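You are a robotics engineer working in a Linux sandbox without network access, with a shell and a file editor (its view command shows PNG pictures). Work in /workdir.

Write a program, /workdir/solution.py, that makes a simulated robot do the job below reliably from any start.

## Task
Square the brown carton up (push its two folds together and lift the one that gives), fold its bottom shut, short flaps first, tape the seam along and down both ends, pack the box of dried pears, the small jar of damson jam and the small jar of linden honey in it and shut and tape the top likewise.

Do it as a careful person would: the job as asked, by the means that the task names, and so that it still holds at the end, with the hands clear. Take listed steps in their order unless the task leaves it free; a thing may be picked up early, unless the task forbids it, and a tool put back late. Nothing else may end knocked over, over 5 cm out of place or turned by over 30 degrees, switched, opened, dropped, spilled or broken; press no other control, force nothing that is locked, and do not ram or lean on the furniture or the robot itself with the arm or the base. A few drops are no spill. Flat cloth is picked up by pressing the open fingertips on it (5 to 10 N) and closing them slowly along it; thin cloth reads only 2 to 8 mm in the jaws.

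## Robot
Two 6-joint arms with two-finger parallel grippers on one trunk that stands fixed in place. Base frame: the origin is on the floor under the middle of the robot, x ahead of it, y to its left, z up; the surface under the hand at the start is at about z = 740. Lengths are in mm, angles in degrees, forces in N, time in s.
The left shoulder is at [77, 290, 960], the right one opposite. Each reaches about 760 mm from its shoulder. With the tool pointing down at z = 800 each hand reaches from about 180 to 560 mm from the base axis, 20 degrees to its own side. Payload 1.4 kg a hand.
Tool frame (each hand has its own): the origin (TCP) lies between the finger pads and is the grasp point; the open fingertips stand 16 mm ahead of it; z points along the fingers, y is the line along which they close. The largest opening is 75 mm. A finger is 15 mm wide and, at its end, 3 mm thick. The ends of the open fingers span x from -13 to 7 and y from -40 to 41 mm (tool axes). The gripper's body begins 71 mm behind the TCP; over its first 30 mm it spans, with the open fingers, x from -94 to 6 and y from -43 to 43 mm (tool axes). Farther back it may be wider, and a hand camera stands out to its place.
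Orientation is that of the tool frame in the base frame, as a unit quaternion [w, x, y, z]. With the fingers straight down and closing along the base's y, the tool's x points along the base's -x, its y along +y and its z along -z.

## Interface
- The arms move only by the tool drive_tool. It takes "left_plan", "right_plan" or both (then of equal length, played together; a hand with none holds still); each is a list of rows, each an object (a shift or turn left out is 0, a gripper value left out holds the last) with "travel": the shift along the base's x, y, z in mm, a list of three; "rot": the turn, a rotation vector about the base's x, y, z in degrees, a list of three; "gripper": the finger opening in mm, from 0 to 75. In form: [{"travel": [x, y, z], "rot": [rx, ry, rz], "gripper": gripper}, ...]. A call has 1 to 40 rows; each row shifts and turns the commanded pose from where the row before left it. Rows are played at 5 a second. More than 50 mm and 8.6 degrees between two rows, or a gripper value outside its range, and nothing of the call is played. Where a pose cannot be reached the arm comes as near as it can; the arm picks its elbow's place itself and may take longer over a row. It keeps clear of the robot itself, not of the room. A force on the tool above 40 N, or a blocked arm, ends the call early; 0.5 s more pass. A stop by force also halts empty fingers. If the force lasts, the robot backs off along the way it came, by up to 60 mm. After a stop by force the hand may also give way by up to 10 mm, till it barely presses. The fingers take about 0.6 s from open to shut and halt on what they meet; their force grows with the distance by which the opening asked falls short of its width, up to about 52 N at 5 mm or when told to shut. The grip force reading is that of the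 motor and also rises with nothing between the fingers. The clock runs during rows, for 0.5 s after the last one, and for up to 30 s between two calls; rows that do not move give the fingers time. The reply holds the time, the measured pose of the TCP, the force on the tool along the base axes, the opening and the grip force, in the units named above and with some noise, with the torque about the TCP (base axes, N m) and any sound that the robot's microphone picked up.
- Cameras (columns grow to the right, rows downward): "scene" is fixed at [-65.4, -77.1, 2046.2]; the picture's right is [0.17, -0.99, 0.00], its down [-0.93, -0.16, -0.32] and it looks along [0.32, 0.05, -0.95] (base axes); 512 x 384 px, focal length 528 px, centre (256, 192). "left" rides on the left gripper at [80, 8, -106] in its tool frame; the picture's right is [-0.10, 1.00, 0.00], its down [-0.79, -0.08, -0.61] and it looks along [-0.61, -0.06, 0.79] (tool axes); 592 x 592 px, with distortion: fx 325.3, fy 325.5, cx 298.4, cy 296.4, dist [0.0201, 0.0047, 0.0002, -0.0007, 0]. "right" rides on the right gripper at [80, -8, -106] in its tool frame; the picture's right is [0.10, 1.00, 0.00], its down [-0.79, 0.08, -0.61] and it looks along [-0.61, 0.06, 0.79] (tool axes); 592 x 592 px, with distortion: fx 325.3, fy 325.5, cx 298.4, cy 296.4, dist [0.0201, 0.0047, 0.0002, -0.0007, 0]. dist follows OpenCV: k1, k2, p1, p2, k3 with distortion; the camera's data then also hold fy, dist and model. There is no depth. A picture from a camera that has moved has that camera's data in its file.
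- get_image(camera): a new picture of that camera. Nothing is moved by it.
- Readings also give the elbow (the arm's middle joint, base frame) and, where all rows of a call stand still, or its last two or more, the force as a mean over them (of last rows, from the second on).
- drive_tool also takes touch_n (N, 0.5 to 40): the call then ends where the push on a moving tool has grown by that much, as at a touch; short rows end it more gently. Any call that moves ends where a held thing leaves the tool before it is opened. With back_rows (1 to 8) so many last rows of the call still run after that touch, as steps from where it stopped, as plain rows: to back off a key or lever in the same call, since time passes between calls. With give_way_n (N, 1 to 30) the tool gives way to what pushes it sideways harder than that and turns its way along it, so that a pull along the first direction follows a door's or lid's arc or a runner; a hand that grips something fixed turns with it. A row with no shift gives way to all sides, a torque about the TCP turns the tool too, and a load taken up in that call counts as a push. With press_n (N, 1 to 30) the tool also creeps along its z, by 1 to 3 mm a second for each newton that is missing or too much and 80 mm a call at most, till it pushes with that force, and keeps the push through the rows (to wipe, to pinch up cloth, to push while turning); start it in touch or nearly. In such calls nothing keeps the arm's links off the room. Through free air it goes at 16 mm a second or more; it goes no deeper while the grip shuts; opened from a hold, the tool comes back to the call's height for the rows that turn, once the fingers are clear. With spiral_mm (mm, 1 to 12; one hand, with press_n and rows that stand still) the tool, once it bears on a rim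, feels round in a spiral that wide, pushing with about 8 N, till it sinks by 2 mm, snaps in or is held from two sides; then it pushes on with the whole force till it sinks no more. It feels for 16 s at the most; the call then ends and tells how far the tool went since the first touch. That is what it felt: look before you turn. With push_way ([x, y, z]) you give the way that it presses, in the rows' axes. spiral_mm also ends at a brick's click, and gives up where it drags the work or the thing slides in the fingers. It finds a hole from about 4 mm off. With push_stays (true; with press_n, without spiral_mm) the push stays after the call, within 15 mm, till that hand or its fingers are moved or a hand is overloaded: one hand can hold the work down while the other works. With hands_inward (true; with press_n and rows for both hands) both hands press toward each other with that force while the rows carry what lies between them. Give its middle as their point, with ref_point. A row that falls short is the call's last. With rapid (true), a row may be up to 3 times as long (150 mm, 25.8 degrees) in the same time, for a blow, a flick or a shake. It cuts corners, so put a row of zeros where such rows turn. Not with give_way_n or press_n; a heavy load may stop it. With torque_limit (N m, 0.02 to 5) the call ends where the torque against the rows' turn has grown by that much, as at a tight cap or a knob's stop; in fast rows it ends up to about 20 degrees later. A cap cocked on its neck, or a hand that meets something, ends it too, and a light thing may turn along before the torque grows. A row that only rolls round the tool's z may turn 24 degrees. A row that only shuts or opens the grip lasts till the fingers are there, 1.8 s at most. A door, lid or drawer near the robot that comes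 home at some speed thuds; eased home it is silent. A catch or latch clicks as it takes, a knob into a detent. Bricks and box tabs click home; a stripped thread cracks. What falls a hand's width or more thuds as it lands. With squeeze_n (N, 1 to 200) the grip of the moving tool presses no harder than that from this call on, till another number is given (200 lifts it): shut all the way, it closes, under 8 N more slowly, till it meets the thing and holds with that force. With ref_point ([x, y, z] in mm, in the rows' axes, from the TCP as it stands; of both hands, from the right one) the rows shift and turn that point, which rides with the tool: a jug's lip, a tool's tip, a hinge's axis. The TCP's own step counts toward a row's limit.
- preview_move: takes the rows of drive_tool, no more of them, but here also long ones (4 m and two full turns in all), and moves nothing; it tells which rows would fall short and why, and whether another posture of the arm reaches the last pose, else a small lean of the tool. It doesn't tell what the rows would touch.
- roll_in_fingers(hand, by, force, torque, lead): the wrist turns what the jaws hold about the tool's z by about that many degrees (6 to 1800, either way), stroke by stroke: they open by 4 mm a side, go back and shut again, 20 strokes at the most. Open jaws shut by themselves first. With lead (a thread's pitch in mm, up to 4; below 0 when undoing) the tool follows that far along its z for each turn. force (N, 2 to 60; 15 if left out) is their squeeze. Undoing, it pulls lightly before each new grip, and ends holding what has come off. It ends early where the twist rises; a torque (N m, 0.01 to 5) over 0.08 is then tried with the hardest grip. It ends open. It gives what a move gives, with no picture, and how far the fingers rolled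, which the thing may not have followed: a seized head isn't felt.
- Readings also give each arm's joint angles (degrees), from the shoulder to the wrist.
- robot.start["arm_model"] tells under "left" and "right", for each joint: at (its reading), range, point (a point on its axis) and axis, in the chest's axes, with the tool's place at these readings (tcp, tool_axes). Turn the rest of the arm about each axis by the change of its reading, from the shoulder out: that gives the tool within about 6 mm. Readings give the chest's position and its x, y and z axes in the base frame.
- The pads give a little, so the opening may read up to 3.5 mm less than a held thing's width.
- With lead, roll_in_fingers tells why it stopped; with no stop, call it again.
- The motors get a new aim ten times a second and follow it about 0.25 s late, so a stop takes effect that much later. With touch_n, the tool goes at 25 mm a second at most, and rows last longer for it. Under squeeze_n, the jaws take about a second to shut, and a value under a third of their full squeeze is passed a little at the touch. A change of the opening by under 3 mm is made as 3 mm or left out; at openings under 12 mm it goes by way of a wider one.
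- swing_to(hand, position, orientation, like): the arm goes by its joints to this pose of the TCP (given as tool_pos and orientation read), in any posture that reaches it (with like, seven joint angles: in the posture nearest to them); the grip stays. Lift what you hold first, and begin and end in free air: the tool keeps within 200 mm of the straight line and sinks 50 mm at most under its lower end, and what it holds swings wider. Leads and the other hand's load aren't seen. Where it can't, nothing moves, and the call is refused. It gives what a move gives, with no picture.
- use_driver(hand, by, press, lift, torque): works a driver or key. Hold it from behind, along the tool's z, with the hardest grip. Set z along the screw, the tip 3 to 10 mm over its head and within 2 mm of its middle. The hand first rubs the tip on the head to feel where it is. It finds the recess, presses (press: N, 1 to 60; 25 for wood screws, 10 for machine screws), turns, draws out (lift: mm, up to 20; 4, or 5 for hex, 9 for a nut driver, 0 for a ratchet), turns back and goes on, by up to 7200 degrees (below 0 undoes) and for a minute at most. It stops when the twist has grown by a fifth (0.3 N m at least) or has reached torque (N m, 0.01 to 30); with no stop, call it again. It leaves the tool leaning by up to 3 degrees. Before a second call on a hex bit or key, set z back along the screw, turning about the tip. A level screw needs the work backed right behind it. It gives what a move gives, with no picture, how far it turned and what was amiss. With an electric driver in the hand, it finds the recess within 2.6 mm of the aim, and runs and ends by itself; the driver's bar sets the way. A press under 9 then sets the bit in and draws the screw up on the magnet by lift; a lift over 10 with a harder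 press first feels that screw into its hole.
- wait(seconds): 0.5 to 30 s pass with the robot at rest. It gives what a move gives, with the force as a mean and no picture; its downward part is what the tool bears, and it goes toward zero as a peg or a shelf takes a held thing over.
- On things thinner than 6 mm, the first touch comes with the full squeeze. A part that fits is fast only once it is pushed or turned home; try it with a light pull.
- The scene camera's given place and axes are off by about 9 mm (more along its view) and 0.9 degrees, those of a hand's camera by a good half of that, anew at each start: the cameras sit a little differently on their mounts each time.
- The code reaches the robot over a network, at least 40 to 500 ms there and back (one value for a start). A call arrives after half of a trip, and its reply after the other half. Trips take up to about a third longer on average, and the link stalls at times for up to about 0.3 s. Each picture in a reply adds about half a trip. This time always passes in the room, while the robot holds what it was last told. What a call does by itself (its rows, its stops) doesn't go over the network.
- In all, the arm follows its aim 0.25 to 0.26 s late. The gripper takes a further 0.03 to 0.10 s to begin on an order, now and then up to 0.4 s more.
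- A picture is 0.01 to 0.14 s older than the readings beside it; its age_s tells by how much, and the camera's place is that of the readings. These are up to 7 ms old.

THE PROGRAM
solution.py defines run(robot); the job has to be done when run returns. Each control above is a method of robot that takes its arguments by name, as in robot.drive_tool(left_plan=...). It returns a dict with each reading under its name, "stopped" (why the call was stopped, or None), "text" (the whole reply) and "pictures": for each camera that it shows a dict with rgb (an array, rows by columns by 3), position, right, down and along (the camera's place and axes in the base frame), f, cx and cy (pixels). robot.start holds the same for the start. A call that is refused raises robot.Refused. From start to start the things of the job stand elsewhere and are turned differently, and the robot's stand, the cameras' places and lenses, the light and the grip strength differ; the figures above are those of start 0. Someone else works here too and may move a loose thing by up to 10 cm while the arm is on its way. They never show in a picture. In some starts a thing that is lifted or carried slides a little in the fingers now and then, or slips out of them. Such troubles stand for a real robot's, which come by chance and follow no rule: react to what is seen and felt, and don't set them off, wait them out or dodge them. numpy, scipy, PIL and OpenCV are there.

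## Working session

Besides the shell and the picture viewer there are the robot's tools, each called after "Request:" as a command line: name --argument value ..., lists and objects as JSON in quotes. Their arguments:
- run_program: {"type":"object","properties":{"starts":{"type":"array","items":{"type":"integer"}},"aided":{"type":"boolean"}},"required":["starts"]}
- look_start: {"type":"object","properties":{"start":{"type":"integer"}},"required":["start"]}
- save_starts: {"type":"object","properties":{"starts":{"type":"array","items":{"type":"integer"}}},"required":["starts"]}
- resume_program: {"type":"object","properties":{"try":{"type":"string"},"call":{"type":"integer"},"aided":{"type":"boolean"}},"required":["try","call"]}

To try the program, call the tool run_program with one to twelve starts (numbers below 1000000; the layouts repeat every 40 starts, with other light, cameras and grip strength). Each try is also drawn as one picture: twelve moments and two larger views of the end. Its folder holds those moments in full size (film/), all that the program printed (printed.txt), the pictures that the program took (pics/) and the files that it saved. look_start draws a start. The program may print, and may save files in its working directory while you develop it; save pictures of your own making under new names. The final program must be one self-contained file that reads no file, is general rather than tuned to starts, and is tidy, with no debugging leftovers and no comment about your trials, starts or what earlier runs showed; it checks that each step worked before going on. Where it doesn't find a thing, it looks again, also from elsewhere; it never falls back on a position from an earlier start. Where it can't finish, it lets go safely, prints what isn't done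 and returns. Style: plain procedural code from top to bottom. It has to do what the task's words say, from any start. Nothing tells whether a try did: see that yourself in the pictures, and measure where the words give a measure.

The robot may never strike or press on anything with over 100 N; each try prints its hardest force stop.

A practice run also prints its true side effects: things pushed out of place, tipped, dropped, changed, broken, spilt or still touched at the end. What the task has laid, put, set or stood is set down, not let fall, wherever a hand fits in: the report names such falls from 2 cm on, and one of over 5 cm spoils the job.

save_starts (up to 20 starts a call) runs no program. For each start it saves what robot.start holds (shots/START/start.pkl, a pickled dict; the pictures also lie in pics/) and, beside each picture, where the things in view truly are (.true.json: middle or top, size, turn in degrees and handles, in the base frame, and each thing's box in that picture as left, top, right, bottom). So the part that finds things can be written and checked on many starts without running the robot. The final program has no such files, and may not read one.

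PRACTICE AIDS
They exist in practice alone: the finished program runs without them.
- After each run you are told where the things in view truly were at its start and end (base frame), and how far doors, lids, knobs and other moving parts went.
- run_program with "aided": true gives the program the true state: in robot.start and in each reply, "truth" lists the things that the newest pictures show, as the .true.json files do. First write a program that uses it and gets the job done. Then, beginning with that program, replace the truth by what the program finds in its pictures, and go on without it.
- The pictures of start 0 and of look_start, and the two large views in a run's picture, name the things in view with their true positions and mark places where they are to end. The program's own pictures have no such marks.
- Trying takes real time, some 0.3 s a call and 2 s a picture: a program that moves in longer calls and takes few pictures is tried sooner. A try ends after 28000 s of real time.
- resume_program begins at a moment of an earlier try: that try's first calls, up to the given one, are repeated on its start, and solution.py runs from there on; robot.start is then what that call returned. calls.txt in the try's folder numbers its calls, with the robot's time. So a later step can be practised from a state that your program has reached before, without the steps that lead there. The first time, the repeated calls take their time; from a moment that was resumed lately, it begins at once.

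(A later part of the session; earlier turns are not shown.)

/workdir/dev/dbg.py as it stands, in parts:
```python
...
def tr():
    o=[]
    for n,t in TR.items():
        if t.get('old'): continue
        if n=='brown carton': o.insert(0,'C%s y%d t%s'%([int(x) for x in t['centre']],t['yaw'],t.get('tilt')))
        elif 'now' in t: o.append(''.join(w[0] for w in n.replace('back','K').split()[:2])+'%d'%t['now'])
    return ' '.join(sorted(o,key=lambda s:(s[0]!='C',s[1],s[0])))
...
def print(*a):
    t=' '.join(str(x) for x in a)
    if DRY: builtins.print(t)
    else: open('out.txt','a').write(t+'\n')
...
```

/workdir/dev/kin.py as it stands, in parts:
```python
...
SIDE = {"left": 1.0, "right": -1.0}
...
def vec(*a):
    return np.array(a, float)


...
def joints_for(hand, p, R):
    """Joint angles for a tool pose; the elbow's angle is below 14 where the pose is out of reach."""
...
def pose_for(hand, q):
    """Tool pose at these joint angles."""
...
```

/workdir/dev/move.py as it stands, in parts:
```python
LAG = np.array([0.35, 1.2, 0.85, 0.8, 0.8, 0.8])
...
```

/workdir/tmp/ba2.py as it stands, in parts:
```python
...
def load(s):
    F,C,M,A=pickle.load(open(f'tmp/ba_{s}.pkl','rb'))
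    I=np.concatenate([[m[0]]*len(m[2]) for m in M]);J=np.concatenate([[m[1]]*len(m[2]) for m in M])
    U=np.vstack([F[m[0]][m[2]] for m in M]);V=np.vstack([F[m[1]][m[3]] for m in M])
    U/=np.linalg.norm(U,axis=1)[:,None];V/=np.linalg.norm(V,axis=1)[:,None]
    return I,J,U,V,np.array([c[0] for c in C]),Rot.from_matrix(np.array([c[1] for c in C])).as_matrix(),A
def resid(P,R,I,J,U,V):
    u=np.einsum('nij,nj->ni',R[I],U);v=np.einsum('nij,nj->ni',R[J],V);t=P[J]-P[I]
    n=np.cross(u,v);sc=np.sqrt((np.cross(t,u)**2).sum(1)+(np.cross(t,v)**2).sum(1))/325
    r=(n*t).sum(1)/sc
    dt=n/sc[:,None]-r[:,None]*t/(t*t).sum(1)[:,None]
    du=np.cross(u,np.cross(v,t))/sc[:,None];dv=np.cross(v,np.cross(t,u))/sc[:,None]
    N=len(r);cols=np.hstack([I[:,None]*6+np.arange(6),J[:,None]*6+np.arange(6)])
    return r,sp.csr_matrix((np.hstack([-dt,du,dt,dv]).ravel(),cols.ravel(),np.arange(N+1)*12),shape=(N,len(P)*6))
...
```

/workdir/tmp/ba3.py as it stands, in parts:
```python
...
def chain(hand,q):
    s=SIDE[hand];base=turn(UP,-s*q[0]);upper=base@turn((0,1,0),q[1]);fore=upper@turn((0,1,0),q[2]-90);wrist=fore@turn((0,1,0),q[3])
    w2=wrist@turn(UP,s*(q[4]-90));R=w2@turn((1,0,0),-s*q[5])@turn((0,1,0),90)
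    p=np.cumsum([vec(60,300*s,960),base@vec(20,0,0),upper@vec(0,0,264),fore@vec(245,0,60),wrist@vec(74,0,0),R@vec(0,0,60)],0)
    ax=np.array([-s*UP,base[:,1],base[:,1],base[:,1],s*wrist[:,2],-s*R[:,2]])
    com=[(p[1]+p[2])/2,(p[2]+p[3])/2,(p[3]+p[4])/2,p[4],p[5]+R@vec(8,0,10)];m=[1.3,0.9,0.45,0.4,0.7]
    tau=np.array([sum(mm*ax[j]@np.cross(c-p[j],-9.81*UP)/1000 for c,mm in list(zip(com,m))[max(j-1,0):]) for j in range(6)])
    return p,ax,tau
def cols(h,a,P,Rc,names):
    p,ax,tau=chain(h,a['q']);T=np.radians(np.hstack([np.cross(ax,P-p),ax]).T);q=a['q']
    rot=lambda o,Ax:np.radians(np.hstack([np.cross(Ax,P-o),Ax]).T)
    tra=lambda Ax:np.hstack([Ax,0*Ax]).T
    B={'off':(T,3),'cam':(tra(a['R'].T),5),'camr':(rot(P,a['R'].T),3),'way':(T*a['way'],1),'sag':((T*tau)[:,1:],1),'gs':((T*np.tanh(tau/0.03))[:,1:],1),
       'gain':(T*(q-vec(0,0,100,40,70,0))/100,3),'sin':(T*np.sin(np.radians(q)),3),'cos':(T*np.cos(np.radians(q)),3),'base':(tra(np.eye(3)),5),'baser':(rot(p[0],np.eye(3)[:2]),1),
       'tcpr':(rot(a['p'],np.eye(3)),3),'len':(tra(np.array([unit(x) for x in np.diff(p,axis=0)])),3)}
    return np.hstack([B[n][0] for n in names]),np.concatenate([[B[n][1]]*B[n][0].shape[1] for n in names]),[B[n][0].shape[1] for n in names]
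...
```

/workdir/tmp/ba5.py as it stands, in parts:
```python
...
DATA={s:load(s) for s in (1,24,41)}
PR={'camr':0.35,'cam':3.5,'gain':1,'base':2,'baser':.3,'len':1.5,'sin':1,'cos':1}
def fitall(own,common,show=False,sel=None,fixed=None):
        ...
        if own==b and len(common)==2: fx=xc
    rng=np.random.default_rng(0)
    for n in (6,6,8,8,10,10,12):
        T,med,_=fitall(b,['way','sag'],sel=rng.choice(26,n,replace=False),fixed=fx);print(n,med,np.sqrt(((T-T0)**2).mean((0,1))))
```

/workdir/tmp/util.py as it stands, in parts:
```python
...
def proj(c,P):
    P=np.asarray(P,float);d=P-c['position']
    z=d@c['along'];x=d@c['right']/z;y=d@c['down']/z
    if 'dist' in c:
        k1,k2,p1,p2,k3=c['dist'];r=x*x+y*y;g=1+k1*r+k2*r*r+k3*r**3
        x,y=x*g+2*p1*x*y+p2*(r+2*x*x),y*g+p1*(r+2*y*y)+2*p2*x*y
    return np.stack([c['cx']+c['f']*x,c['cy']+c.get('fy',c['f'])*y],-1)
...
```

View /workdir/tmp/m.png

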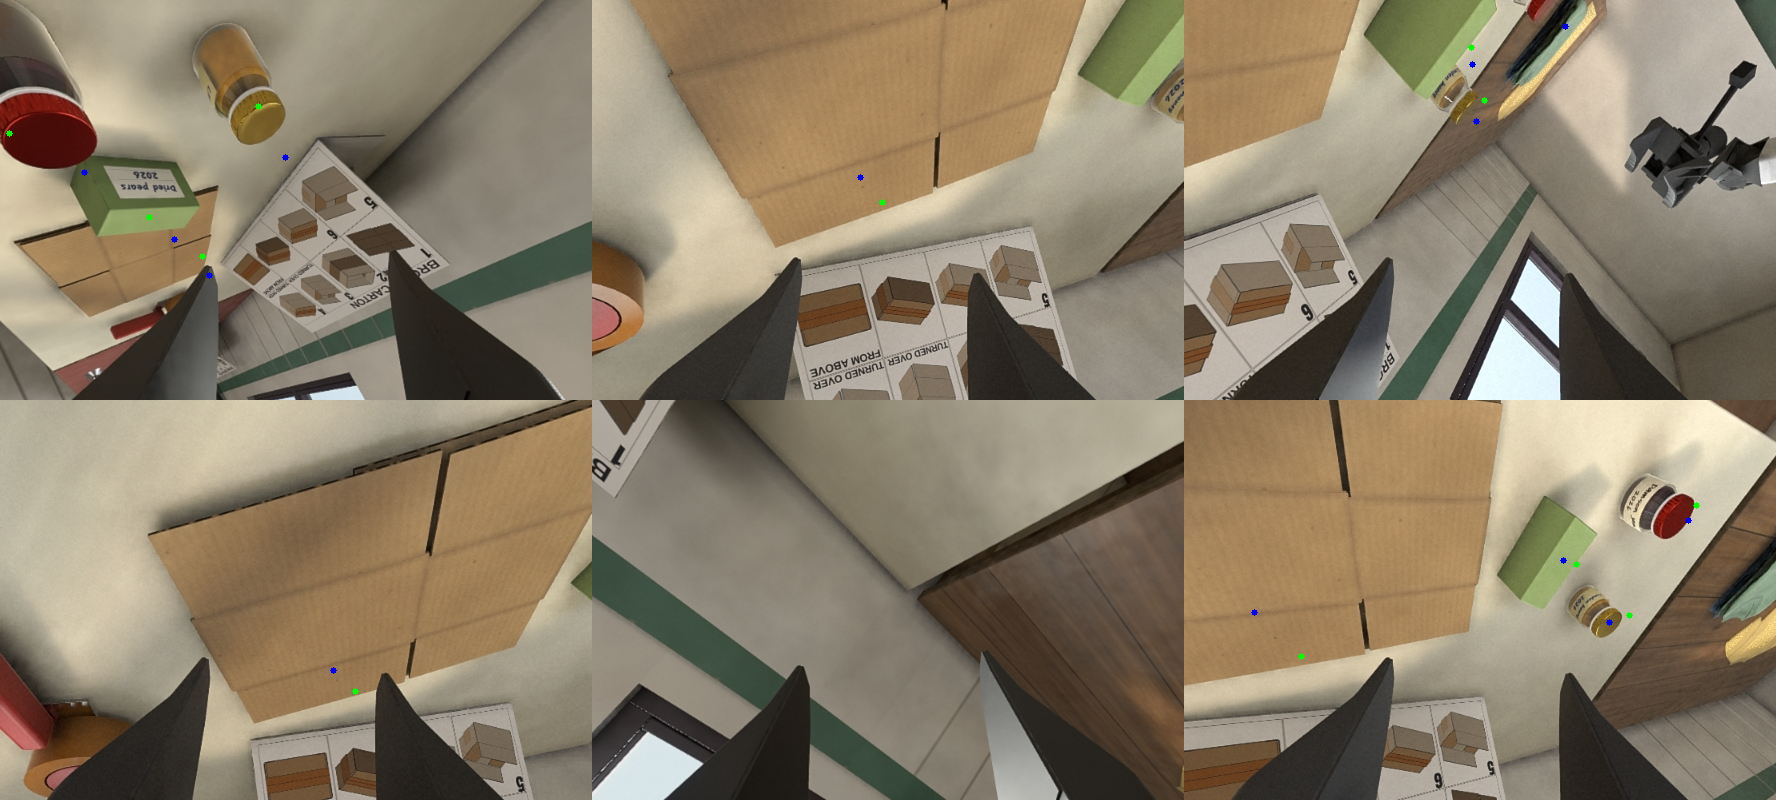

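```bash
cd /workdir && cat > tmp/ba6.py <<'E'
from ba5 import *
import ba5
PR['base']=15;PR['off']=vec(.3,.3,.3,3,3,3)
b=['off','cam','camr','base'];T,med,xc=fitall(b,['way','sag','gs'],True);print(med,np.sqrt((T**2).mean((0,1))))
for k,s in enumerate((1,24,41)):
    for h in (0,1): print(s,h,T[k,h::2].mean(0))
D=pickle.load(open('runs/043_start24/cal.pkl','rb'));tr={t['name']:t for d in D for t in d[3]}
ims=[]
for i in (16,15):
    h,a,pic,_=D[i];dR=Rot.from_rotvec(np.radians(T[1,i,3:])).as_matrix();c=dict(pic)
    c['position']=a['p']+T[1,i,:3]+dR@(pic['position']-a['p'])
    for k in('right','down','along'):c[k]=dR@pic[k]
    im=pic['rgb'][:,:,::-1].copy()
    for n in ('small jar of damson jam','small jar of linden honey','box of dried pears','brown carton back top flap'):
        P=vec(*tr[n]['centre'][:2],tr[n].get('foot_top_z',[0,751])[1])
        for cc,col in((pic,(255,0,0)),(c,(0,255,0))): cv2.circle(im,tuple(proj(cc,P).clip(-999,999).round().astype(int).tolist()),3,col,-1)
    ims.append(im[:300])
cv2.imwrite('tmp/m.png',np.hstack(ims))
E
python3 tmp/ba6.py
```

```text
    off[ 0.05 -0.05 -0.08 -1.57  0.36 -1.68] cam[-4.55 -0.74  2.37] camr[-0.2  -0.53  0.03] base[-1.81  0.14 -1.98]
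    off[ 0.05  0.13  0.12 -1.13  0.03  4.19] cam[-0.29 -0.85 -2.31] camr[ 0.17 -0.05  0.09] base[ 1.81 -0.14  1.98]
    off[-0.13 -0.16 -0.14 -6.75 -0.24  0.88] cam[-2.89 -1.55  2.47] camr[ 0.17  0.43 -0.  ] base[-21.15   4.4    0.72]
    off[-0.23 -0.18  0.03  3.77 -1.72  1.81] cam[0.75 1.2  2.44] camr[-0.09  0.03  0.01] base[21.15 -4.4  -0.72]
    off[ 0.05 -0.02  0.01 -1.75  0.37 -1.83] cam[ 1.89  2.15 -6.23] camr[ 0.01 -0.   -0.02] base[-0.84  0.48 -1.95]
    off[ 0.05  0.28  0.08 -1.15  0.07  4.15] cam[-2.1  -0.67  2.8 ] camr[ 0.02 -0.13  0.09] base[ 0.84 -0.48  1.95]
   common way[-0.19 -0.03 -0.01 -0.03 -0.1  -0.08] sag[ 0.05 -0.    0.38  0.54  0.04] gs[0.29 0.29 0.03 0.06 0.01]
[0.23 0.35 0.23] [5.5  4.97 7.41 2.01 3.21 2.03]
1 0 [ 5.52  1.45 -4.47  1.29 -1.46 -0.69]
1 1 [ 2.2   0.46 -1.43  1.8   1.33 -3.12]
24 0 [ 1.05  3.76  5.82 -0.05 -5.14  0.54]
24 1 [  7.27   2.34 -10.45   2.68   4.84  -0.77]
41 0 [-0.    6.28 -3.07  1.34 -1.29 -0.94]
41 1 [ 4.62  1.56 -4.9   1.84  1.37 -3.06]
```

View /workdir/tmp/m.png

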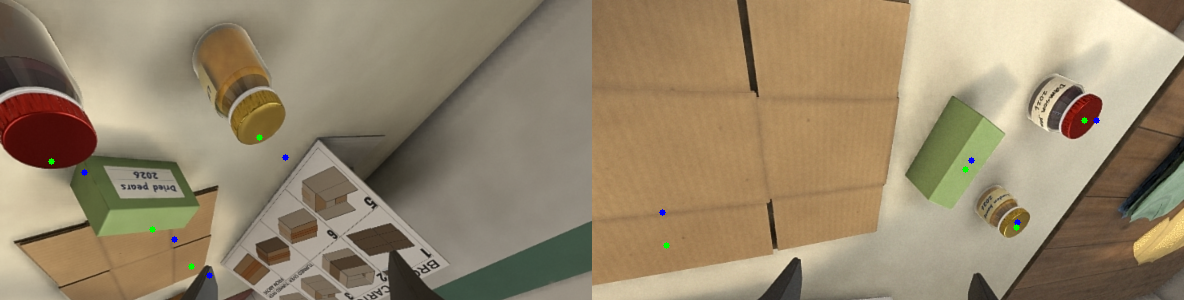

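```bash
cd /workdir && python3 - <<'E'
import re
s=open('tmp/ba3.py').read()
s=s.replace("    B={'off':(T,3),","""    p0,ax0,_=chain(h,Q0[h]);T0=np.radians(np.hstack([np.cross(ax0,pose_for(h,Q0[h])[0]-p0),0*ax0]).T)
    B={'off':(T-T0,3),""").replace("def cols(","Q0={'left':vec(31.5,16.5,87.7,75.5,89.3,31),'right':vec(34,20.3,82.9,76.5,90.2,33.1)}\ndef cols(")
open('tmp/ba3.py','w').write(s)
s=open('tmp/ba6.py').read().replace("PR['base']=15","PR['base']=2.5")
s+='''
rng=np.random.default_rng(0)
for n in (4,4,5,5,6,6,8,8):
    T2,med,_=fitall(b,['way','sag','gs'],sel=rng.choice(26,n,replace=False),fixed=xc);print(n,med,np.sqrt(((T-T2)**2).mean((0,1))))
P=np.array([[*S['left_tool_pos'],*S['right_tool_pos']] for S in [pickle.load(open(f'shots/{s}/start.pkl','rb')) for s in range(40)]]);print(P.min(0),P.max(0),P[24],P[1])
'''
open('tmp/ba6.py','w').write(s)
E
python3 tmp/ba6.py
```

```text
    off[ 0.14 -0.03 -0.06 -1.49  0.35 -1.69] cam[-4.51 -0.77  2.4 ] camr[-0.2  -0.52  0.02] base[-0.35 -0.84 -0.81]
    off[ 0.13  0.11  0.14 -1.09  0.    4.16] cam[-0.19 -0.91 -2.37] camr[ 0.16 -0.04  0.11] base[0.35 0.84 0.81]
    off[-0.1  -0.09 -0.12 -6.65 -0.21  0.87] cam[-2.76 -1.53  2.39] camr[ 0.17  0.42 -0.  ] base[-1.18 -0.1  -1.8 ]
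    off[-0.18 -0.22  0.05  3.79 -1.76  1.8 ] cam[0.84 1.11 2.44] camr[-0.09  0.03  0.01] base[1.18 0.1  1.8 ]
    off[ 0.1  -0.01  0.03 -1.66  0.36 -1.84] cam[ 1.92  2.14 -6.18] camr[ 0.    0.   -0.03] base[ 0.31 -0.79 -0.69]
    off[ 0.13  0.26  0.1  -1.12  0.04  4.12] cam[-1.99 -0.69  2.71] camr[ 0.02 -0.12  0.1 ] base[-0.31  0.79  0.69]
   common way[-0.19 -0.03 -0.02 -0.03 -0.1  -0.08] sag[ 0.05 -0.02  0.39  0.54  0.05] gs[ 0.29  0.29 -0.    0.05  0.01]
[0.24 0.35 0.23] [4.47 9.13 7.24 2.01 3.15 1.99]
1 0 [ 1.31  1.7  -2.39  1.29 -1.46 -0.79]
1 1 [-2.01 -4.13 -0.27  1.81  1.25 -3.02]
24 0 [-3.24 14.76  6.4  -0.03 -5.08  0.52]
24 1 [  3.11  11.44 -11.34   2.7    4.72  -0.69]
41 0 [-4.92  6.34 -0.29  1.34 -1.29 -0.99]
41 1 [ 0.4  -2.78 -3.14  1.85  1.29 -2.96]
4 [0.19 0.21 0.2 ] [1.38 1.6  1.37 0.15 0.2  0.17]
4 [0.18 0.17 0.16] [1.48 1.99 2.17 0.21 0.23 0.16]
5 [0.21 0.22 0.19] [0.73 1.14 0.83 0.12 0.18 0.15]
5 [0.21 0.21 0.21] [1.08 1.25 1.35 0.15 0.23 0.13]
6 [0.2  0.19 0.21] [1.15 1.65 1.11 0.17 0.13 0.12]
6 [0.19 0.17 0.2 ] [0.89 0.74 0.94 0.09 0.14 0.13]
8 [0.23 0.3  0.22] [0.93 1.11 1.1  0.15 0.22 0.14]
8 [0.19 0.26 0.18] [0.75 0.96 0.57 0.09 0.13 0.12]
[ 249.7   49.   964.9  255.  -282.7  967.9] [ 343.9  479.6 1024.4  358.2  -42.1 1026.9] [ 307.9  114.4  971.4  296.3 -151.6  968.2] [ 249.7  479.6  965.4  316.3 -100.5  969.9]
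```

View /workdir/tmp/m.png

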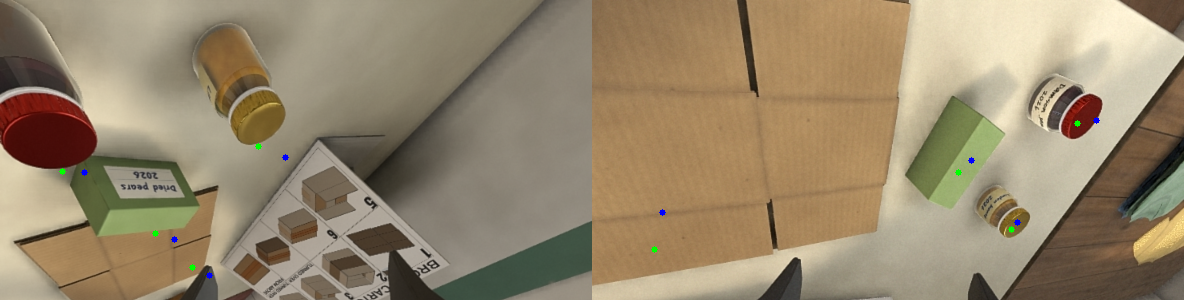

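```bash
cd /workdir && cat > tmp/ba7.py <<'E'
from ba5 import *
import ba3
from scipy.optimize import least_squares
PR['off']=vec(.3,.3,.3,3,3,3)
b=['off','cam','camr','base']
DD={s:pickle.load(open(f'runs/043_start{s}/cal.pkl','rb')) for s in (1,24,41)}
def lid(T):
  for k,(s,D) in enumerate(DD.items()):
    tr={t['name']:t for d in D for t in d[3]};P=vec(*tr['small jar of damson jam']['centre'][:2],807);obs=[]
    for i,(h,a,pic,_) in enumerate(D):
        dR=Rot.from_rotvec(np.radians(T[k,i,3:])).as_matrix();c=dict(pic)
        c['position']=a['p']+T[k,i,:3]+dR@(pic['position']-a['p'])
        for kk in('right','down','along'):c[kk]=dR@pic[kk]
        u=proj(c,P)
        if (P-c['position'])@c['along']<100 or not(40<u[0]<550 and 40<u[1]<240): continue
        rgb=pic['rgb'].astype(float);m=(rgb[...,0]>2*rgb[...,1]+10).astype('uint8')
        n,l,st,ce=cv2.connectedComponentsWithStats(m);ok=[j for j in range(1,n) if np.linalg.norm(ce[j]-u)<35 and st[j,4]>60]
        if ok: obs.append((c,ce[max(ok,key=lambda j:st[j,4])]))
    r=least_squares(lambda x:np.concatenate([proj(c,x)-u for c,u in obs]),P,loss='cauchy');print('  ',s,len(obs),r.x-P,np.median(abs(r.fun)).round(2))
for pb,q in ((25,(0,20,85,75,90,0)),(2.5,(0,20,85,75,90,0)),(2.5,(-15,20,85,75,90,-15))):
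    PR['base']=pb;ba3.Q0['left']=ba3.Q0['right']=vec(*q)
    T,med,xc=fitall(b,['way','sag','gs'],True);lid(T)
E
python3 tmp/ba7.py | sed 's/cam\[.*base/base/'
```

```text
    off[ 0.05 -0.05 -0.08 -1.57  0.36 -1.68] base[-0.5  -0.49 -1.34]
    off[ 0.06  0.13  0.12 -1.12  0.03  4.19] base[0.5  0.49 1.34]
    off[-0.17 -0.16 -0.14 -6.75 -0.24  0.89] base[ 0.77  1.78 -2.96]
    off[-0.18 -0.18  0.04  3.77 -1.72  1.81] base[-0.77 -1.78  2.96]
    off[ 0.05 -0.02  0.01 -1.74  0.37 -1.83] base[ 0.54  0.   -1.31]
    off[ 0.05  0.28  0.08 -1.15  0.07  4.15] base[-0.54 -0.    1.31]
   common way[-0.19 -0.03 -0.01 -0.03 -0.1  -0.08] sag[ 0.05 -0.    0.38  0.54  0.04] gs[0.29 0.3  0.03 0.06 0.01]
   1 18 [ -4.22   0.42 -12.83] 0.67
   24 5 [-3.47  7.24 -6.96] 1.01
   41 20 [ -5.1   -1.34 -14.06] 0.53
    off[ 0.09 -0.04 -0.08 -1.55  0.38 -1.69] base[-0.38 -0.16 -0.87]
    off[ 0.05  0.1   0.12 -1.14  0.02  4.18] base[0.38 0.16 0.87]
    off[-0.24 -0.11 -0.14 -6.69 -0.17  0.89] base[ 0.2   0.73 -1.97]
    off[-0.22 -0.21  0.04  3.72 -1.75  1.81] base[-0.2  -0.73  1.97]
    off[ 0.02 -0.    0.   -1.72  0.4  -1.83] base[ 0.18  0.01 -0.78]
    off[ 0.06  0.25  0.08 -1.17  0.05  4.14] base[-0.18 -0.01  0.78]
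   common way[-0.19 -0.03 -0.01 -0.03 -0.1  -0.09] sag[ 0.05 -0.    0.38  0.53  0.04] gs[0.28 0.29 0.02 0.05 0.  ]
   1 18 [ -4.02   0.35 -12.88] 0.62
   24 6 [-4.47  6.48 -5.72] 1.12
   41 20 [ -4.97  -1.48 -14.12] 0.48
    off[ 0.07 -0.04 -0.07 -1.53  0.4  -1.68] base[-0.4   0.2  -0.89]
    off[ 0.01  0.09  0.13 -1.11  0.03  4.19] base[ 0.4  -0.2   0.89]
    off[-0.21 -0.11 -0.13 -6.67 -0.16  0.9 ] base[-0.44  1.26 -1.89]
    off[-0.31 -0.22  0.05  3.76 -1.74  1.83] base[ 0.44 -1.26  1.89]
    off[-0.   -0.    0.01 -1.7   0.41 -1.83] base[ 0.07  0.42 -0.81]
    off[ 0.02  0.24  0.09 -1.13  0.06  4.15] base[-0.07 -0.42  0.81]
   common way[-0.19 -0.03 -0.01 -0.03 -0.1  -0.09] sag[0.05 0.01 0.37 0.52 0.04] gs[0.28 0.22 0.02 0.05 0.  ]
   1 18 [ -4.38  -0.15 -12.38] 0.63
   24 6 [-3.84 -0.83 -6.36] 1.39
   41 20 [ -5.03  -2.12 -13.78] 0.54
```

```bash
cd /workdir && cat > tmp/ba8.py <<'E'
from ba5 import *
import ba3
PR['off']=vec(.3,.3,.3,3,3,3);PR['base']=2.5;ba3.Q0['left']=ba3.Q0['right']=vec(-10,20,85,75,90,-10)
T,med,xc=fitall(['off','cam','camr','base'],['way','sag','gs'])
for k,(s,(I,J,U,V,P0,R0,A)) in enumerate(DATA.items()):
    dR=Rot.from_rotvec(np.radians(T[k,:,3:])).as_matrix();p=np.array([a['p'] for h,a in A])
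    P=p+T[k,:,:3]+np.einsum('nij,nj->ni',dR,P0-p);R=dR@R0
    r,_=resid(P,R,I,J,U,V)
    u=np.einsum('nij,nj->ni',R[I],U);v=np.einsum('nij,nj->ni',R[J],V);n=np.cross(u,v);t=P[J]-P[I]
    X=P[I]+u*((np.cross(t,v)*n).sum(1)/(n*n).sum(1))[:,None];ok=(abs(r)<1)&((n*n).sum(1)>0.05)&(X[:,0]>200)&(X[:,0]<900)&(abs(X[:,1])<600);X=X[ok]
    D=pickle.load(open(f'runs/043_start{s}/cal.pkl','rb'));tr={t['name']:t for d in D for t in d[3]}
    for nm,rad in(('brown carton',110),('box of dried pears',35)):
        z=X[np.linalg.norm(X[:,:2]-tr[nm]['centre'][:2],axis=1)<rad,2];print(s,nm,len(z),np.percentile(z,[10,30,50,70,90]) if len(z) else '')
    L=X[X[:,2]>830];print(' leaflet',np.percentile(L,[1,50,99],axis=0).round().T.tolist())
    cal=[]
    for i,d in enumerate(D):
        c=dict(d[2],position=P[i],right=R[i][:,0],down=R[i][:,1],along=R[i][:,2],hand=d[0],p=p[i]+T[k,i,:3],R=dR[i]@d[1]['R']);cal.append(c)
    pickle.dump((cal,tr),open(f'tmp/cal_{s}.pkl','wb'))
E
python3 tmp/ba8.py
```

```text
1 brown carton 54 [739.74 743.7  744.78 746.08 748.49]
1 box of dried pears 187 [753.46 762.58 765.6  768.04 773.12]
 leaflet [[786.0, 826.0, 889.0], [-377.0, -173.0, 20.0], [833.0, 875.0, 986.0]]
24 brown carton 64 [746.13 747.26 748.03 749.05 750.26]
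24 box of dried pears 157 [749.47 759.89 767.19 770.23 775.95]
 leaflet [[714.0, 749.0, 828.0], [-363.0, -162.0, 25.0], [836.0, 870.0, 993.0]]
41 brown carton 87 [738.45 742.26 743.65 746.45 747.55]
41 box of dried pears 246 [749.21 758.81 764.39 765.91 771.58]
 leaflet [[785.0, 822.0, 889.0], [-380.0, -188.0, 16.0], [833.0, 865.0, 985.0]]
```

```bash
cd /workdir
cat > tmp/lag.py <<'E'
from ba3 import *
np.set_printoptions(precision=2)
for s in (1,24,41):
    A=load(s)[-1]
    for h in SIDE:
        a=[x[1] for x in A if x[0]==h]
        e=np.array([joints_for(h,*x['aim'])-x['q'] for x in a]);w=np.array([x['way'] for x in a]);tau=np.array([chain(h,x['q'])[2] for x in a])
        o=[]
        for j in range(6):
            ok=abs(w[:,j])>0.99;M=np.c_[w[ok,j],np.ones(ok.sum()),tau[ok,j]-tau[:,j].mean(),w[ok,j]*(abs(tau[ok,j])-abs(tau[:,j]).mean())]
            x=np.linalg.solve(M.T@M+1e-3*np.eye(4),M.T@e[ok,j]);o.append([*x,(e[ok,j]-M@x).std(),(e[ok,j]-M[:,:2]@x[:2]).std()])
        o=np.array(o).T;print(s,h[0],'lag',o[0],'mean',o[1],'tau',o[2,1:5],'w|tau|',o[3,1:5],'sd',o[4])
print(tau.mean(0),tau.std(0))
E
python3 tmp/lag.py
```

```text
1 l lag [0.3  1.   1.23 1.21 1.19 1.42] mean [-0.02 -0.1  -0.42  0.12 -0.03 -0.09] tau [-0.02 -0.34 -0.9  -0.35] w|tau| [ 0.18  0.5  -0.08  2.06] sd [0.18 0.21 0.32 0.61 0.42 0.75]
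1 r lag [0.46 1.06 1.17 1.36 1.26 1.38] mean [-0.06  0.02 -0.33  0.18 -0.09 -0.05] tau [-0.07  0.14 -0.45 -1.2 ] w|tau| [0.12 0.02 0.34 2.33] sd [0.17 0.22 0.2  0.58 0.52 0.64]
24 l lag [0.4  0.99 1.07 1.34 1.21 1.48] mean [-0.05 -0.12 -0.23 -0.06 -0.03 -0.02] tau [-0.06 -0.05 -0.61 -0.09] w|tau| [ 0.17  0.3  -0.34  2.36] sd [0.1  0.19 0.22 0.68 0.41 0.7 ]
24 r lag [0.3  1.06 1.1  1.29 1.18 1.56] mean [-0.08 -0.02 -0.28  0.15 -0.04 -0.03] tau [-0.05  0.2  -0.34 -0.68] w|tau| [ 0.13 -0.11  0.13  1.85] sd [0.18 0.17 0.2  0.64 0.49 0.57]
41 l lag [0.36 0.98 1.11 1.24 1.29 1.52] mean [-0.05 -0.12 -0.42  0.36  0.03  0.1 ] tau [-0.01 -0.17 -0.21  0.37] w|tau| [ 0.17  0.31 -0.    2.72] sd [0.17 0.25 0.25 0.72 0.44 0.71]
41 r lag [0.52 1.12 1.1  1.37 1.32 1.31] mean [-0.05 -0.04 -0.21  0.05 -0.04 -0.09] tau [-0.1   0.26 -0.   -0.24] w|tau| [ 0.12 -0.37  0.21  2.54] sd [0.28 0.3  0.45 0.46 0.56 0.62]
[ 0.    5.75  5.28  0.56  0.13 -0.01] [0.   2.4  0.42 0.42 0.14 0.03]
```

```bash
cd /workdir && cat > tmp/lag.py <<'E'
from ba3 import *
np.set_printoptions(precision=2)
Ms={h:[] for h in SIDE}
for s in range(40):
    S=pickle.load(open(f'shots/{s}/start.pkl','rb'))
    for h in SIDE:
        c=S['pictures'][h];w,x,y,z=S[h+'_orientation'];R=Rot.from_quat([x,y,z,w]).as_matrix()
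        Ms[h].append([*(R.T@(c['position']-np.array(S[h+'_tool_pos']))),*np.degrees(Rot.from_matrix(R.T@np.column_stack([c[k] for k in('right','down','along')])).as_rotvec()),c['f'],c['cx'],c['rgb'].shape[0]])
print(S['left_orientation'],S['left_joint angles'])
for h in SIDE: print(np.mean(Ms[h],0),np.std(Ms[h],0))
for s in (1,24,41):
    I,J,U,V,P0,R0,A=load(s)
    for h in SIDE:
        m=np.mean(Ms[h],0);Rm=Rot.from_rotvec(np.radians(m[3:6])).as_matrix()
        k=[i for i,x in enumerate(A) if x[0]==h];a=[A[i][1] for i in k]
        q=np.array([joints_for(h,P0[i]-R0[i]@Rm.T@m[:3],R0[i]@Rm.T) for i in k])
        e=np.array([joints_for(h,*x['aim']) for x in a])-q;w=np.array([x['way'] for x in a]);tau=np.array([chain(h,x['q'])[2] for x in a])
        o=[]
        for j in range(6):
            ok=abs(w[:,j])>0.99;M=np.c_[w[ok,j],np.ones(ok.sum())]
            x=np.linalg.solve(M.T@M+1e-3*np.eye(2),M.T@e[ok,j]);o.append([*x,(e[ok,j]-M@x).std()])
        o=np.array(o).T;print(s,h[0],'lag',o[0],'mean',o[1],'sd',o[2],'later',abs(q-[x['q'] for x in a]).mean(0))
dq=np.diff(q,axis=0)
for j in (3,5): print(sorted(zip(dq[:,j].round().tolist(),e[1:,j].round(1).tolist())))
E
python3 tmp/lag.py
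```

```text
[0.002, 0.007, 1.0, 0.0] [29.4, 12.3, 0.0, 93.5, 74.1, 90.1, 28.6]
[  79.48    7.76 -105.4   -28.44  -31.36   91.77  325.3   298.4   592.  ] [0.89 0.97 0.23 0.07 0.07 0.06 0.   0.   0.  ]
[  79.51   -7.8  -106.43  -30.59  -27.71   81.1   325.3   298.4   592.  ] [0.46 0.4  0.26 0.06 0.06 0.06 0.   0.   0.  ]
1 l lag [0.29 0.96 1.06 0.94 0.94 0.77] mean [-0.02 -0.01 -0.22  0.12 -0.29 -0.12] sd [0.18 0.4  0.3  0.21 0.23 0.18] later [0.05 0.14 0.18 0.46 0.29 0.63]
1 r lag [0.45 0.9  1.07 0.93 0.98 0.74] mean [-0.1   0.11 -0.18 -0.08 -0.15 -0.03] sd [0.18 0.31 0.18 0.35 0.28 0.2 ] later [0.07 0.14 0.15 0.5  0.42 0.71]
24 l lag [0.37 0.85 0.94 1.02 0.93 0.9 ] mean [ 0.05 -0.04 -0.03 -0.22 -0.16  0.25] sd [0.11 0.41 0.26 0.28 0.27 0.29] later [0.1  0.17 0.19 0.51 0.29 0.57]
24 r lag [0.28 0.93 0.98 0.85 0.93 1.02] mean [-0.13  0.16 -0.21  0.04 -0.23 -0.25] sd [0.17 0.3  0.23 0.34 0.23 0.18] later [0.06 0.09 0.14 0.5  0.35 0.61]
41 l lag [0.3  0.96 1.11 0.91 0.93 0.92] mean [-0.07  0.39 -0.76  0.14 -0.22  0.17] sd [0.22 0.43 0.3  0.45 0.29 0.33] later [0.1  0.27 0.37 0.46 0.28 0.57]
41 r lag [0.48 0.92 1.05 1.   0.95 0.74] mean [ 0.03  0.21 -0.19 -0.29 -0.17 -0.06] sd [0.28 0.44 0.44 0.39 0.24 0.33] later [0.08 0.05 0.07 0.39 0.41 0.64]
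[(-81.0, -1.3), (-70.0, -1.0), (-65.0, -2.3), (-53.0, -1.6), (-34.0, -1.7), (-28.0, -1.2), (-27.0, -2.0), (-24.0, -1.4), (-16.0, -0.7), (-15.0, -0.6), (-11.0, -1.3), (-11.0, -1.0), (-6.0, -0.8), (-4.0, -1.1), (15.0, 0.7), (17.0, 1.2), (29.0, 0.3), (32.0, 0.9), (34.0, 0.4), (36.0, 1.0), (40.0, 0.7), (49.0, 0.9), (50.0, 0.8), (53.0, 0.3), (78.0, 0.5)]
[(-108.0, -0.7), (-102.0, -1.0), (-92.0, -1.0), (-89.0, -1.0), (-81.0, -1.1), (-78.0, -1.5), (-75.0, -0.8), (-41.0, -1.0), (-36.0, -0.4), (-35.0, -0.7), (-34.0, -0.6), (-20.0, 0.0), (-19.0, -0.4), (30.0, 1.2), (34.0, 0.3), (43.0, 0.8), (46.0, 0.6), (54.0, 0.3), (66.0, 0.6), (66.0, 0.6), (72.0, 0.5), (72.0, 0.7), (75.0, 1.2), (108.0, 0.9), (125.0, 0.5)]
```

```bash
cd /workdir
python3 -c "
import cv2,numpy as np,glob
ims=[]
for s in range(40):
    f=glob.glob(f'shots/{s}/pics/*{\"left\" if s%2 else \"right\"}.png')[0]
    i=cv2.resize(cv2.imread(f)[:400][::-1,::-1],(240,162),interpolation=cv2.INTER_AREA);cv2.putText(i,str(s),(110,14),0,0.5,(0,255,255),1);ims.append(i)
cv2.imwrite('tmp/m.png',np.vstack([np.hstack(ims[i:i+8]) for i in range(0,40,8)]))"
```

```text
(no output)
```

View /workdir/tmp/m.png

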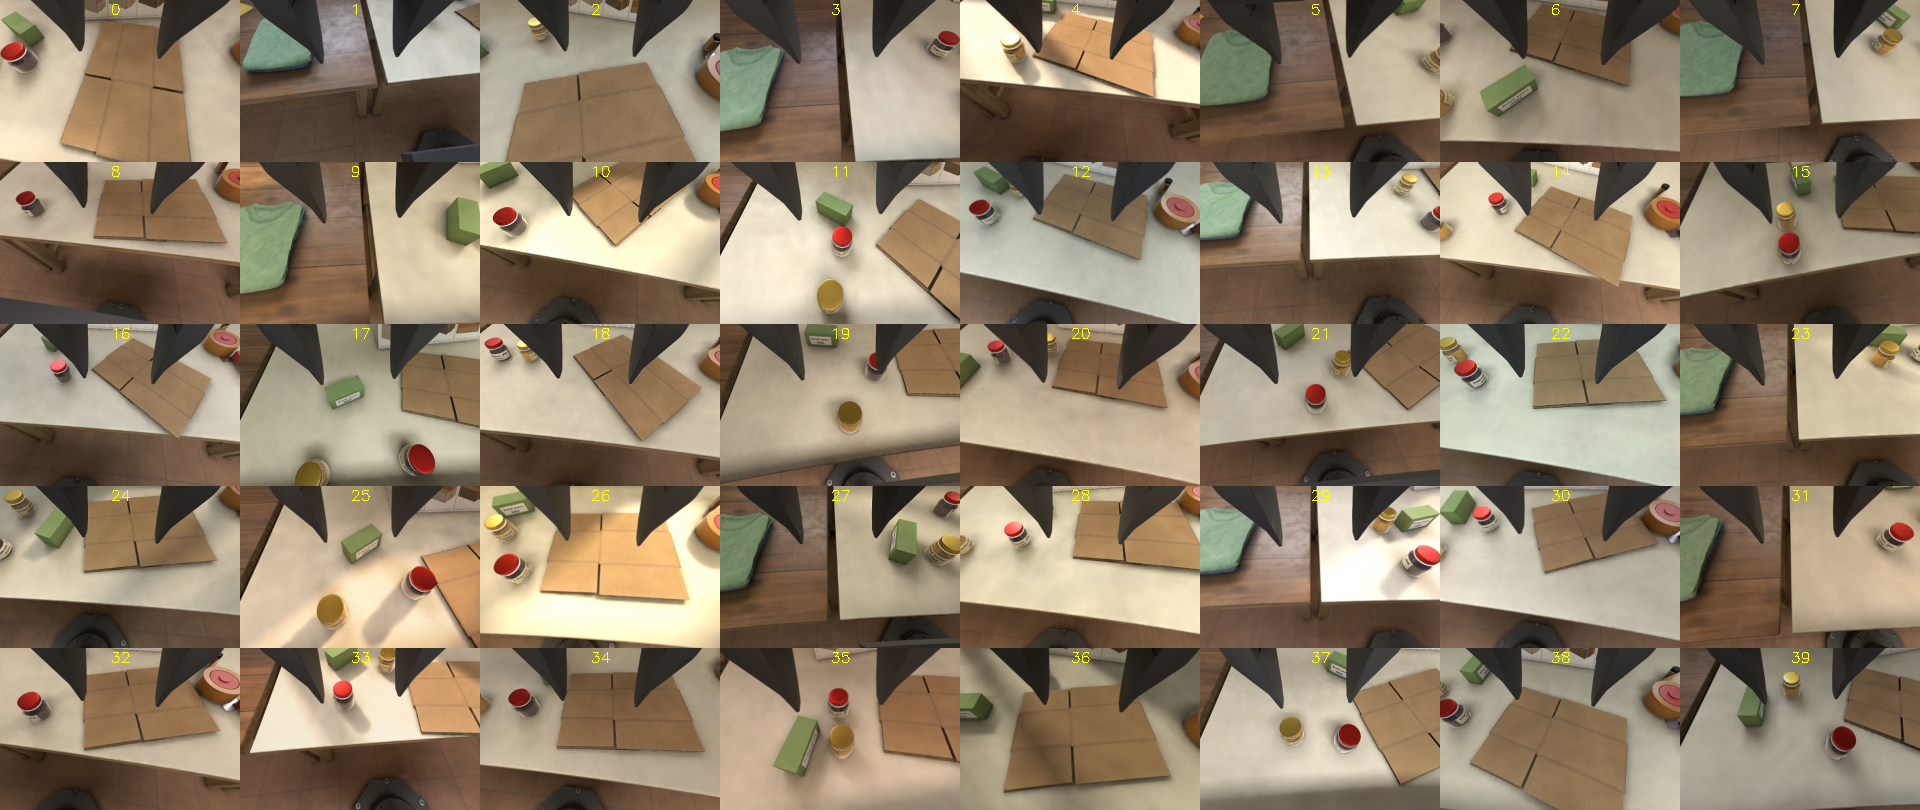

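```bash
cd /workdir && cat dev/dry.py; cat dev/geo.py; for r in 011 013 036 041; do echo "--- $r"; sed -n '/^def main/,$p' runs/${r}_start1/solution.py; done
```

```text
import sys,pickle,json,os,runpy,numpy as np
from scipy.spatial.transform import Rotation as Rot
os.makedirs('/workdir/tmp/dry',exist_ok=True);os.chdir('/workdir/tmp/dry')
S=int(os.environ.get('S',1))
G={'__name__':'sol'};exec(compile(open('/workdir/solution.py').read(),'solution.py','exec'),G)
G['DRY']=True
class Mock:
    class Refused(Exception):pass
    def __init__(s):
        s.start=pickle.load(open(f'/workdir/shots/{S}/start.pkl','rb'))
        s.start['truth']=sum([json.load(open(f'/workdir/shots/{S}/pics/000_{c}.true.json'))['things'] for c in('scene','left','right')],[])
        s.r=dict(s.start);s.lo={h:np.full(6,999.) for h in G['SIDE']};s.hi={h:np.full(6,-999.) for h in G['SIDE']};s.t=0
    def drive_tool(s,**kw):
        r=dict(s.r)
        for h in('left','right'):
            a=G['ARM'][h];p,R=a['aim'];rows=kw.get(h+'_plan',[])
            p2,R2=p,R
            for row in rows:
                if 'gripper' in row:r[h+'_opening']=row['gripper']
            for row in rows[::-1]:
                q=G['joints_for'](h,p2,R2);s.lo[h]=np.minimum(s.lo[h],q);s.hi[h]=np.maximum(s.hi[h],q)
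                p2=p2-row.get('travel',[0,0,0]);R2=Rot.from_rotvec(-np.radians(row.get('rot',[0,0,0]))).as_matrix()@R2
            x,y,z,w=Rot.from_matrix(R).as_quat();r[h+'_tool_pos']=list(p);r[h+'_orientation']=[w,x,y,z]
            r[h+'_joint angles']=list(np.insert(G['joints_for'](h,p,R),2,0))
        s.t+=0.7+0.2*len(kw.get('left_plan',kw.get('right_plan')))
        r.pop('truth',None);s.r=r;return r
    def wait(s,**kw):return s.r
    def get_image(s,**kw):return {'pictures':s.start['pictures']}
m=Mock()
G['print']=lambda *a,**k: (print(*a) if 'line ' in str(a[0]) or os.environ.get('V') else None)
G['run'](m)
for h in m.lo:print('dry',h,m.lo[h].round(),m.hi[h].round(),'t=%d'%m.t)
# offline clearance model (dev only)
exec(open('/workdir/dev/kin.py').read());exec(open('/workdir/dev/move.py').read())
np.set_printoptions(precision=1,suppress=True,linewidth=170)
X=vec(1,0,0);Y=vec(0,1,0);TIP=vec(0,0,16)
def _finger():
    P=[]
    for z in np.linspace(16,-60,12):
        x0=np.interp(z,[-60,-42,-35,16],[-95,-95,-55,-7]);th=np.interp(z,[-56,-9,16],[30,9,3])
        for x in np.linspace(x0,7,max(2,int((7-x0)/12)+1)):
            P+=[(x,0,z),(x,th,z)]
    return np.array(P)
FING=_finger()
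def _body():
    P=[(x,y,z) for x in np.linspace(-94,6,8) for y in np.linspace(-43,43,7) for z in(-62,-85)]
    P+=[(-44+32*np.cos(a),32*np.sin(a),z) for a in np.linspace(0,6.28,12)[:-1] for z in np.linspace(-95,-200,8)]
    P+=[(x,0,-115) for x in np.linspace(0,80,8)]+[(85+a,b,-112+c) for a in(-15,15) for b in(-22,22) for c in(-15,15)]
    return np.array(P)
BODY=_body()
def cloud(w,g=0,skip=0):
    f=FING[FING[:,2]<=16-skip]+vec(0,g/2,0)
    return np.vstack([f,f*vec(1,-1,1),BODY])@w['R'].T+w['p']
def boxd(P,c,R,h):
    d=np.abs((P-c)@R)-h
    return (np.linalg.norm(np.maximum(d,0),axis=1)+np.minimum(d.max(1),0)).min()
def panels(c,W,H,fl):
    "fl: angles of flaps '+s','-s','+n','-n'"
    o={}
    for k,a,b,half,L,h in(('+s',X,Y,100,68,H-4),('-s',-X,Y,100,68,H-4),('+n',Y,X,70,100,H),('-n',-Y,X,70,100,H)):
        o['w'+k]=(c+W@(a*(half+2)+UP*(h+740)/2),W@np.c_[a,b,UP],vec(2,L+3,(h-740)/2))
        if k in fl:
            t=np.radians(fl[k]);d=-a*np.sin(t)+UP*np.cos(t);n=a*np.cos(t)+UP*np.sin(t)
            o[k]=(c+W@(a*half+UP*h+35*d+2*n),W@np.c_[n,b,d],vec(2,L,35))
    return o
def clear(P,pan): return min((boxd(P,*v),k) for k,v in pan.items())
def margin(h,w):
    q=joints_for(h,w['p'],w['R']);return min((q-JOINT_LOW-vec(0,0,25,0,0,0)).min(),(JOINT_HIGH-q).min())
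from scipy.spatial import cKDTree
def apart(A,B): return cKDTree(A).query(B)[0].min()
def dirn(az,el): return turn(UP,az)@turn(Y,el)@X
def tool(az,el,roll): return turn(UP,az)@turn(Y,el)@turn(X,roll)@turn(Y,90)
--- 011
def main(robot):
    restore(robot,'006_start1/mark_a.pkl')
    c,a,b=flat();m=c+70*a+11*UP;D=frame((0.1,0,-1),-X)
    go(robot,left=[at(m-140*a+h*UP,D,0,spot=TIP) for h in (80,15)],right=[at(m+140*a+h*UP,D,0,spot=TIP) for h in (80,15)],free=True)
    go(robot,left=at(m-140*a,D,spot=TIP,push=-2*UP),right=at(m+140*a,D,spot=TIP,push=-2*UP))
    m=vec(395,-20,751);a=turn(UP,-92)[:,0]
    go(robot,left=at(m-140*a,D,spot=TIP,push=-2*UP),right=at(m+140*a,D,spot=TIP,push=-2*UP),speed=50)
    go(robot,left=at(m-140*a+40*UP,D,spot=TIP),right=at(m+140*a+40*UP,D,spot=TIP));print(tr())
    mark(robot,'flat')
    if DRY: TR['brown carton'].update(centre=[400,50,742],yaw=-90)
    for tl,trr,h in [(45,55,4),(45,55,1),(-10,-10,0),(45,-10,0)]:
        c,a,b=flat()
        A=c-100*a;B=c+100*a
        L=frame(np.tan(np.radians(tl))*a-UP,-b);R=frame(-a*np.tan(np.radians(trr))-UP,-b)
        C=lambda t,r=142:B+r*(a*np.cos(np.radians(t))+UP*np.sin(np.radians(t)))
        print('=====',tl,trr,h)
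        go(robot,left=[at(A-20*a+50*UP,L,0,spot=TIP),at(A-20*a+15*UP,L,0,spot=TIP)],right=[at(C(0)+20*a+50*UP,R,0,spot=TIP),at(C(0)+20*a+15*UP,R,0,spot=TIP)],free=True)
        go(robot,left=[at(A-15*a+2*UP,L,spot=TIP,push=-UP),at(A-3*a+2*UP,L,spot=TIP,push=-UP)],right=[at(C(0)+15*a+(2+h)*UP,R,spot=TIP),at(C(0)+(2+h)*UP,R,spot=TIP)],speed=30)
        F=6
        go(robot,left=at(A-3*a+2*UP,L,spot=TIP,push=-UP+F*a),right=at(C(0)+(2+h)*UP,R,spot=TIP,push=-F*a),speed=30);print(st('left'),st('right'),tr()[:22],tr()[-14:])
        for F,t in [(6,6),(14,6),(24,7)]:
            go(robot,left=at(A-3*a+2*UP,L,spot=TIP,push=-UP+F*a),right=at(C(t)+(2+h)*UP,R,spot=TIP,push=F*unit(A-C(t))),speed=30);print(st('right'),tr()[:24],tr()[-14:])
            if TR['left wall']['now']>3: break
        snap(robot,'push',('left','right','scene'))
        if TR['left wall']['now']>3:
            mark(robot,'a',A=A,a=a);return
        go(robot,left=at(A-3*a+2*UP,L,spot=TIP),right=at(C(0)+(2+h)*UP,R,spot=TIP),speed=30)
        go(robot,left=at(A-20*a+5*UP,L,spot=TIP),right=at(C(0)+20*a+5*UP,R,spot=TIP),speed=30)
--- 013
def main(robot):
    k=restore(robot,'011_start1/mark_a.pkl');A=k['A'];a=k['a'];b=np.cross(UP,a);B=A+200*a
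    L=frame(a-UP,-b);R=lambda t:frame(a*np.tan(np.radians(10))-UP,-b)
    C=lambda t,r=142:B+r*(a*np.cos(np.radians(t))+UP*np.sin(np.radians(t)))
    def to(F,t):
        go(robot,left=at(A-3*a+2*UP,L,spot=TIP,push=-UP+F*a),right=at(C(t),R(t),spot=TIP,push=F*unit(A-C(t))),speed=40);print(t,st('right'),tr()[:24],tr()[-14:])
    for F,t in [(16,12),(10,20),(6,30),(4,42),(3,55),(2.5,70),(2,80),(2,90),(2,100)]: to(F,t)
    snap(robot,'sq',('left','right','scene'))
    mark(robot,'a',A=A,a=a)
    for d in (10,25,50,80):
        go(robot,right=at(C(100)+d*a,R(90),spot=TIP),speed=40);print(tr())
    robot.wait(seconds=10)
    snap(robot,'free',('left','right','scene'))
--- 036
def main(robot):
    k=restore(robot,'035_start1/mark_o.pkl')
    K=[vec(440,-22,0),turn(UP,-94.5)]
    def mv(**kw):
        go(robot,**kw);print(st('left'),st('right'),tr())
    P=lambda x,y,z:K[0]+K[1]@vec(x,y,z)
    H=912
    def pinch(side,t,g,r=0,off=0,s=-68,e=24,f=0):
        T=K[1]@turn(X,side*t)
        R=T@frame((np.cos(np.radians(e)),0,-np.sin(np.radians(e))),-X)
        return at(P(s,side*70,H)+T@vec(0,-side*off,r),R,g,spot=(0,-side*g/2,16),push=-f*UP)
    K[:]=k['K']
    Rn=K[1]@tool(110,42,0)
    def lng(side,R,t,r=52,f=0,s=-15,out=6):
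        T=K[1]@turn(X,side*t);return at(P(s,side*70,H)+T@vec(0,side*out,r),R,0,spot=TIP,push=-f*side*T@Y)
    for t,f in ((5,3),(12,7),(20,9),(35,8),(60,6),(90,5)):
        w=pinch(1,38,0,r=10,f=6);w['push']=w['push']-0.8*f*np.cos(np.radians(t))*K[1]@Y
        mv(right=lng(-1,Rn,t,f=f,r=54,s=-30),left=w,speed=30)
        assert DRY or TR['front bottom flap']['now']>t-20
    mv(right=lng(-1,Rn,90,f=8,s=-30),left=pinch(1,38,0,r=8,f=0),speed=30)
    mv(left=[pinch(1,38,25,r=9,off=3),pinch(1,36,25,r=20,off=6),pinch(1,36,25,r=40,off=8,s=-130)],speed=50,spin=15)
    snap(robot,'one',('left',))
    Ln=K[1]@tool(-40,50,0)
    mv(left=[at(P(-90,100,985),Ln,0,spot=TIP),lng(1,Ln,10,s=-70,out=20)],free=True)
    mv(left=[lng(1,Ln,t,s=-70,f=4) for t in(30,50,70,90)],speed=40)
    robot.wait(seconds=6)
    snap(robot,'two',('left',))
    mv(left=[lng(1,Ln,70,s=-70),lng(1,Ln,45,s=-70,out=30)],right=[lng(-1,Rn,70),lng(-1,Rn,45,out=30)],speed=40)
    snap(robot,'rel',('left','scene'))
    mark(robot,'b',K=K)
--- 041
def main(robot):
    k=restore(robot,'040_start1/mark_m.pkl')
    K=[vec(413,-63,0),turn(UP,-42)];A=ARM['right']
    P=lambda x,y,z:K[0]+K[1]@vec(x,y,z)
    roller=k['roller'];Rg=k['Rg']
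    U=lambda t:K[1]@turn(Y,t)@turn(X,90)@Rg.T
    def rp(): return K[1].T@(A['p']+A['R']@roller-K[0])
    Lh=K[1]@tool(-50,40,0)
    def mv(s,z,t,fs=0,fz=0,hold=True,**kw):
        go(robot,right=at(P(s,0,z),U(t),spot=roller,push=K[1]@vec(fs,0,fz)),left=at(P(0,55,918),Lh,spot=TIP,push=K[1]@vec(-0.4*fs,0,-19)) if hold else None,speed=40,spin=20,**kw)
        print(s,z,t,rp().round(),K[1].T@A['force'],K[1].T@ARM['left']['force'],tr())
    for x in (180,200,220): mv(x,900,105,hold=False)
    go(robot,left=swing('left',at(P(0,55,950),Lh,0,spot=TIP)),free=True)
    mv(140,960,80)
    mv(50,950,55)
    snap(robot,'far',('scene',))
    mv(50,926,55,0,-7)
    for s,t in((10,55),(-30,50),(-70,40),(-100,30)): mv(s,926,t,-1,-7)
    snap(robot,'top',('left',))
    mark(robot,'n',K=K,Rg=Rg,roller=roller)
    mv(-110,924,28,0,-6)
    mv(-116,918,28,2,-4)
    mv(-116,905,28,6,-2)
    mv(-116,885,28,7,-2)
    mv(-116,862,28,7,-2)
    snap(robot,'near',('left',))
    mv(-122,860,28)
    for s,z,t in((-128,845,35),(-140,835,45),(-155,830,55),(-175,830,65)): mv(s,z,t)
    mv(-200,960,70)
    go(robot,left=[at(P(0,55,918),Lh,spot=TIP),at(P(0,75,975),Lh,spot=TIP)])
    snap(robot,'free',('scene','left'))
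    mark(robot,'m',K=K,Rg=Rg,roller=roller)
```

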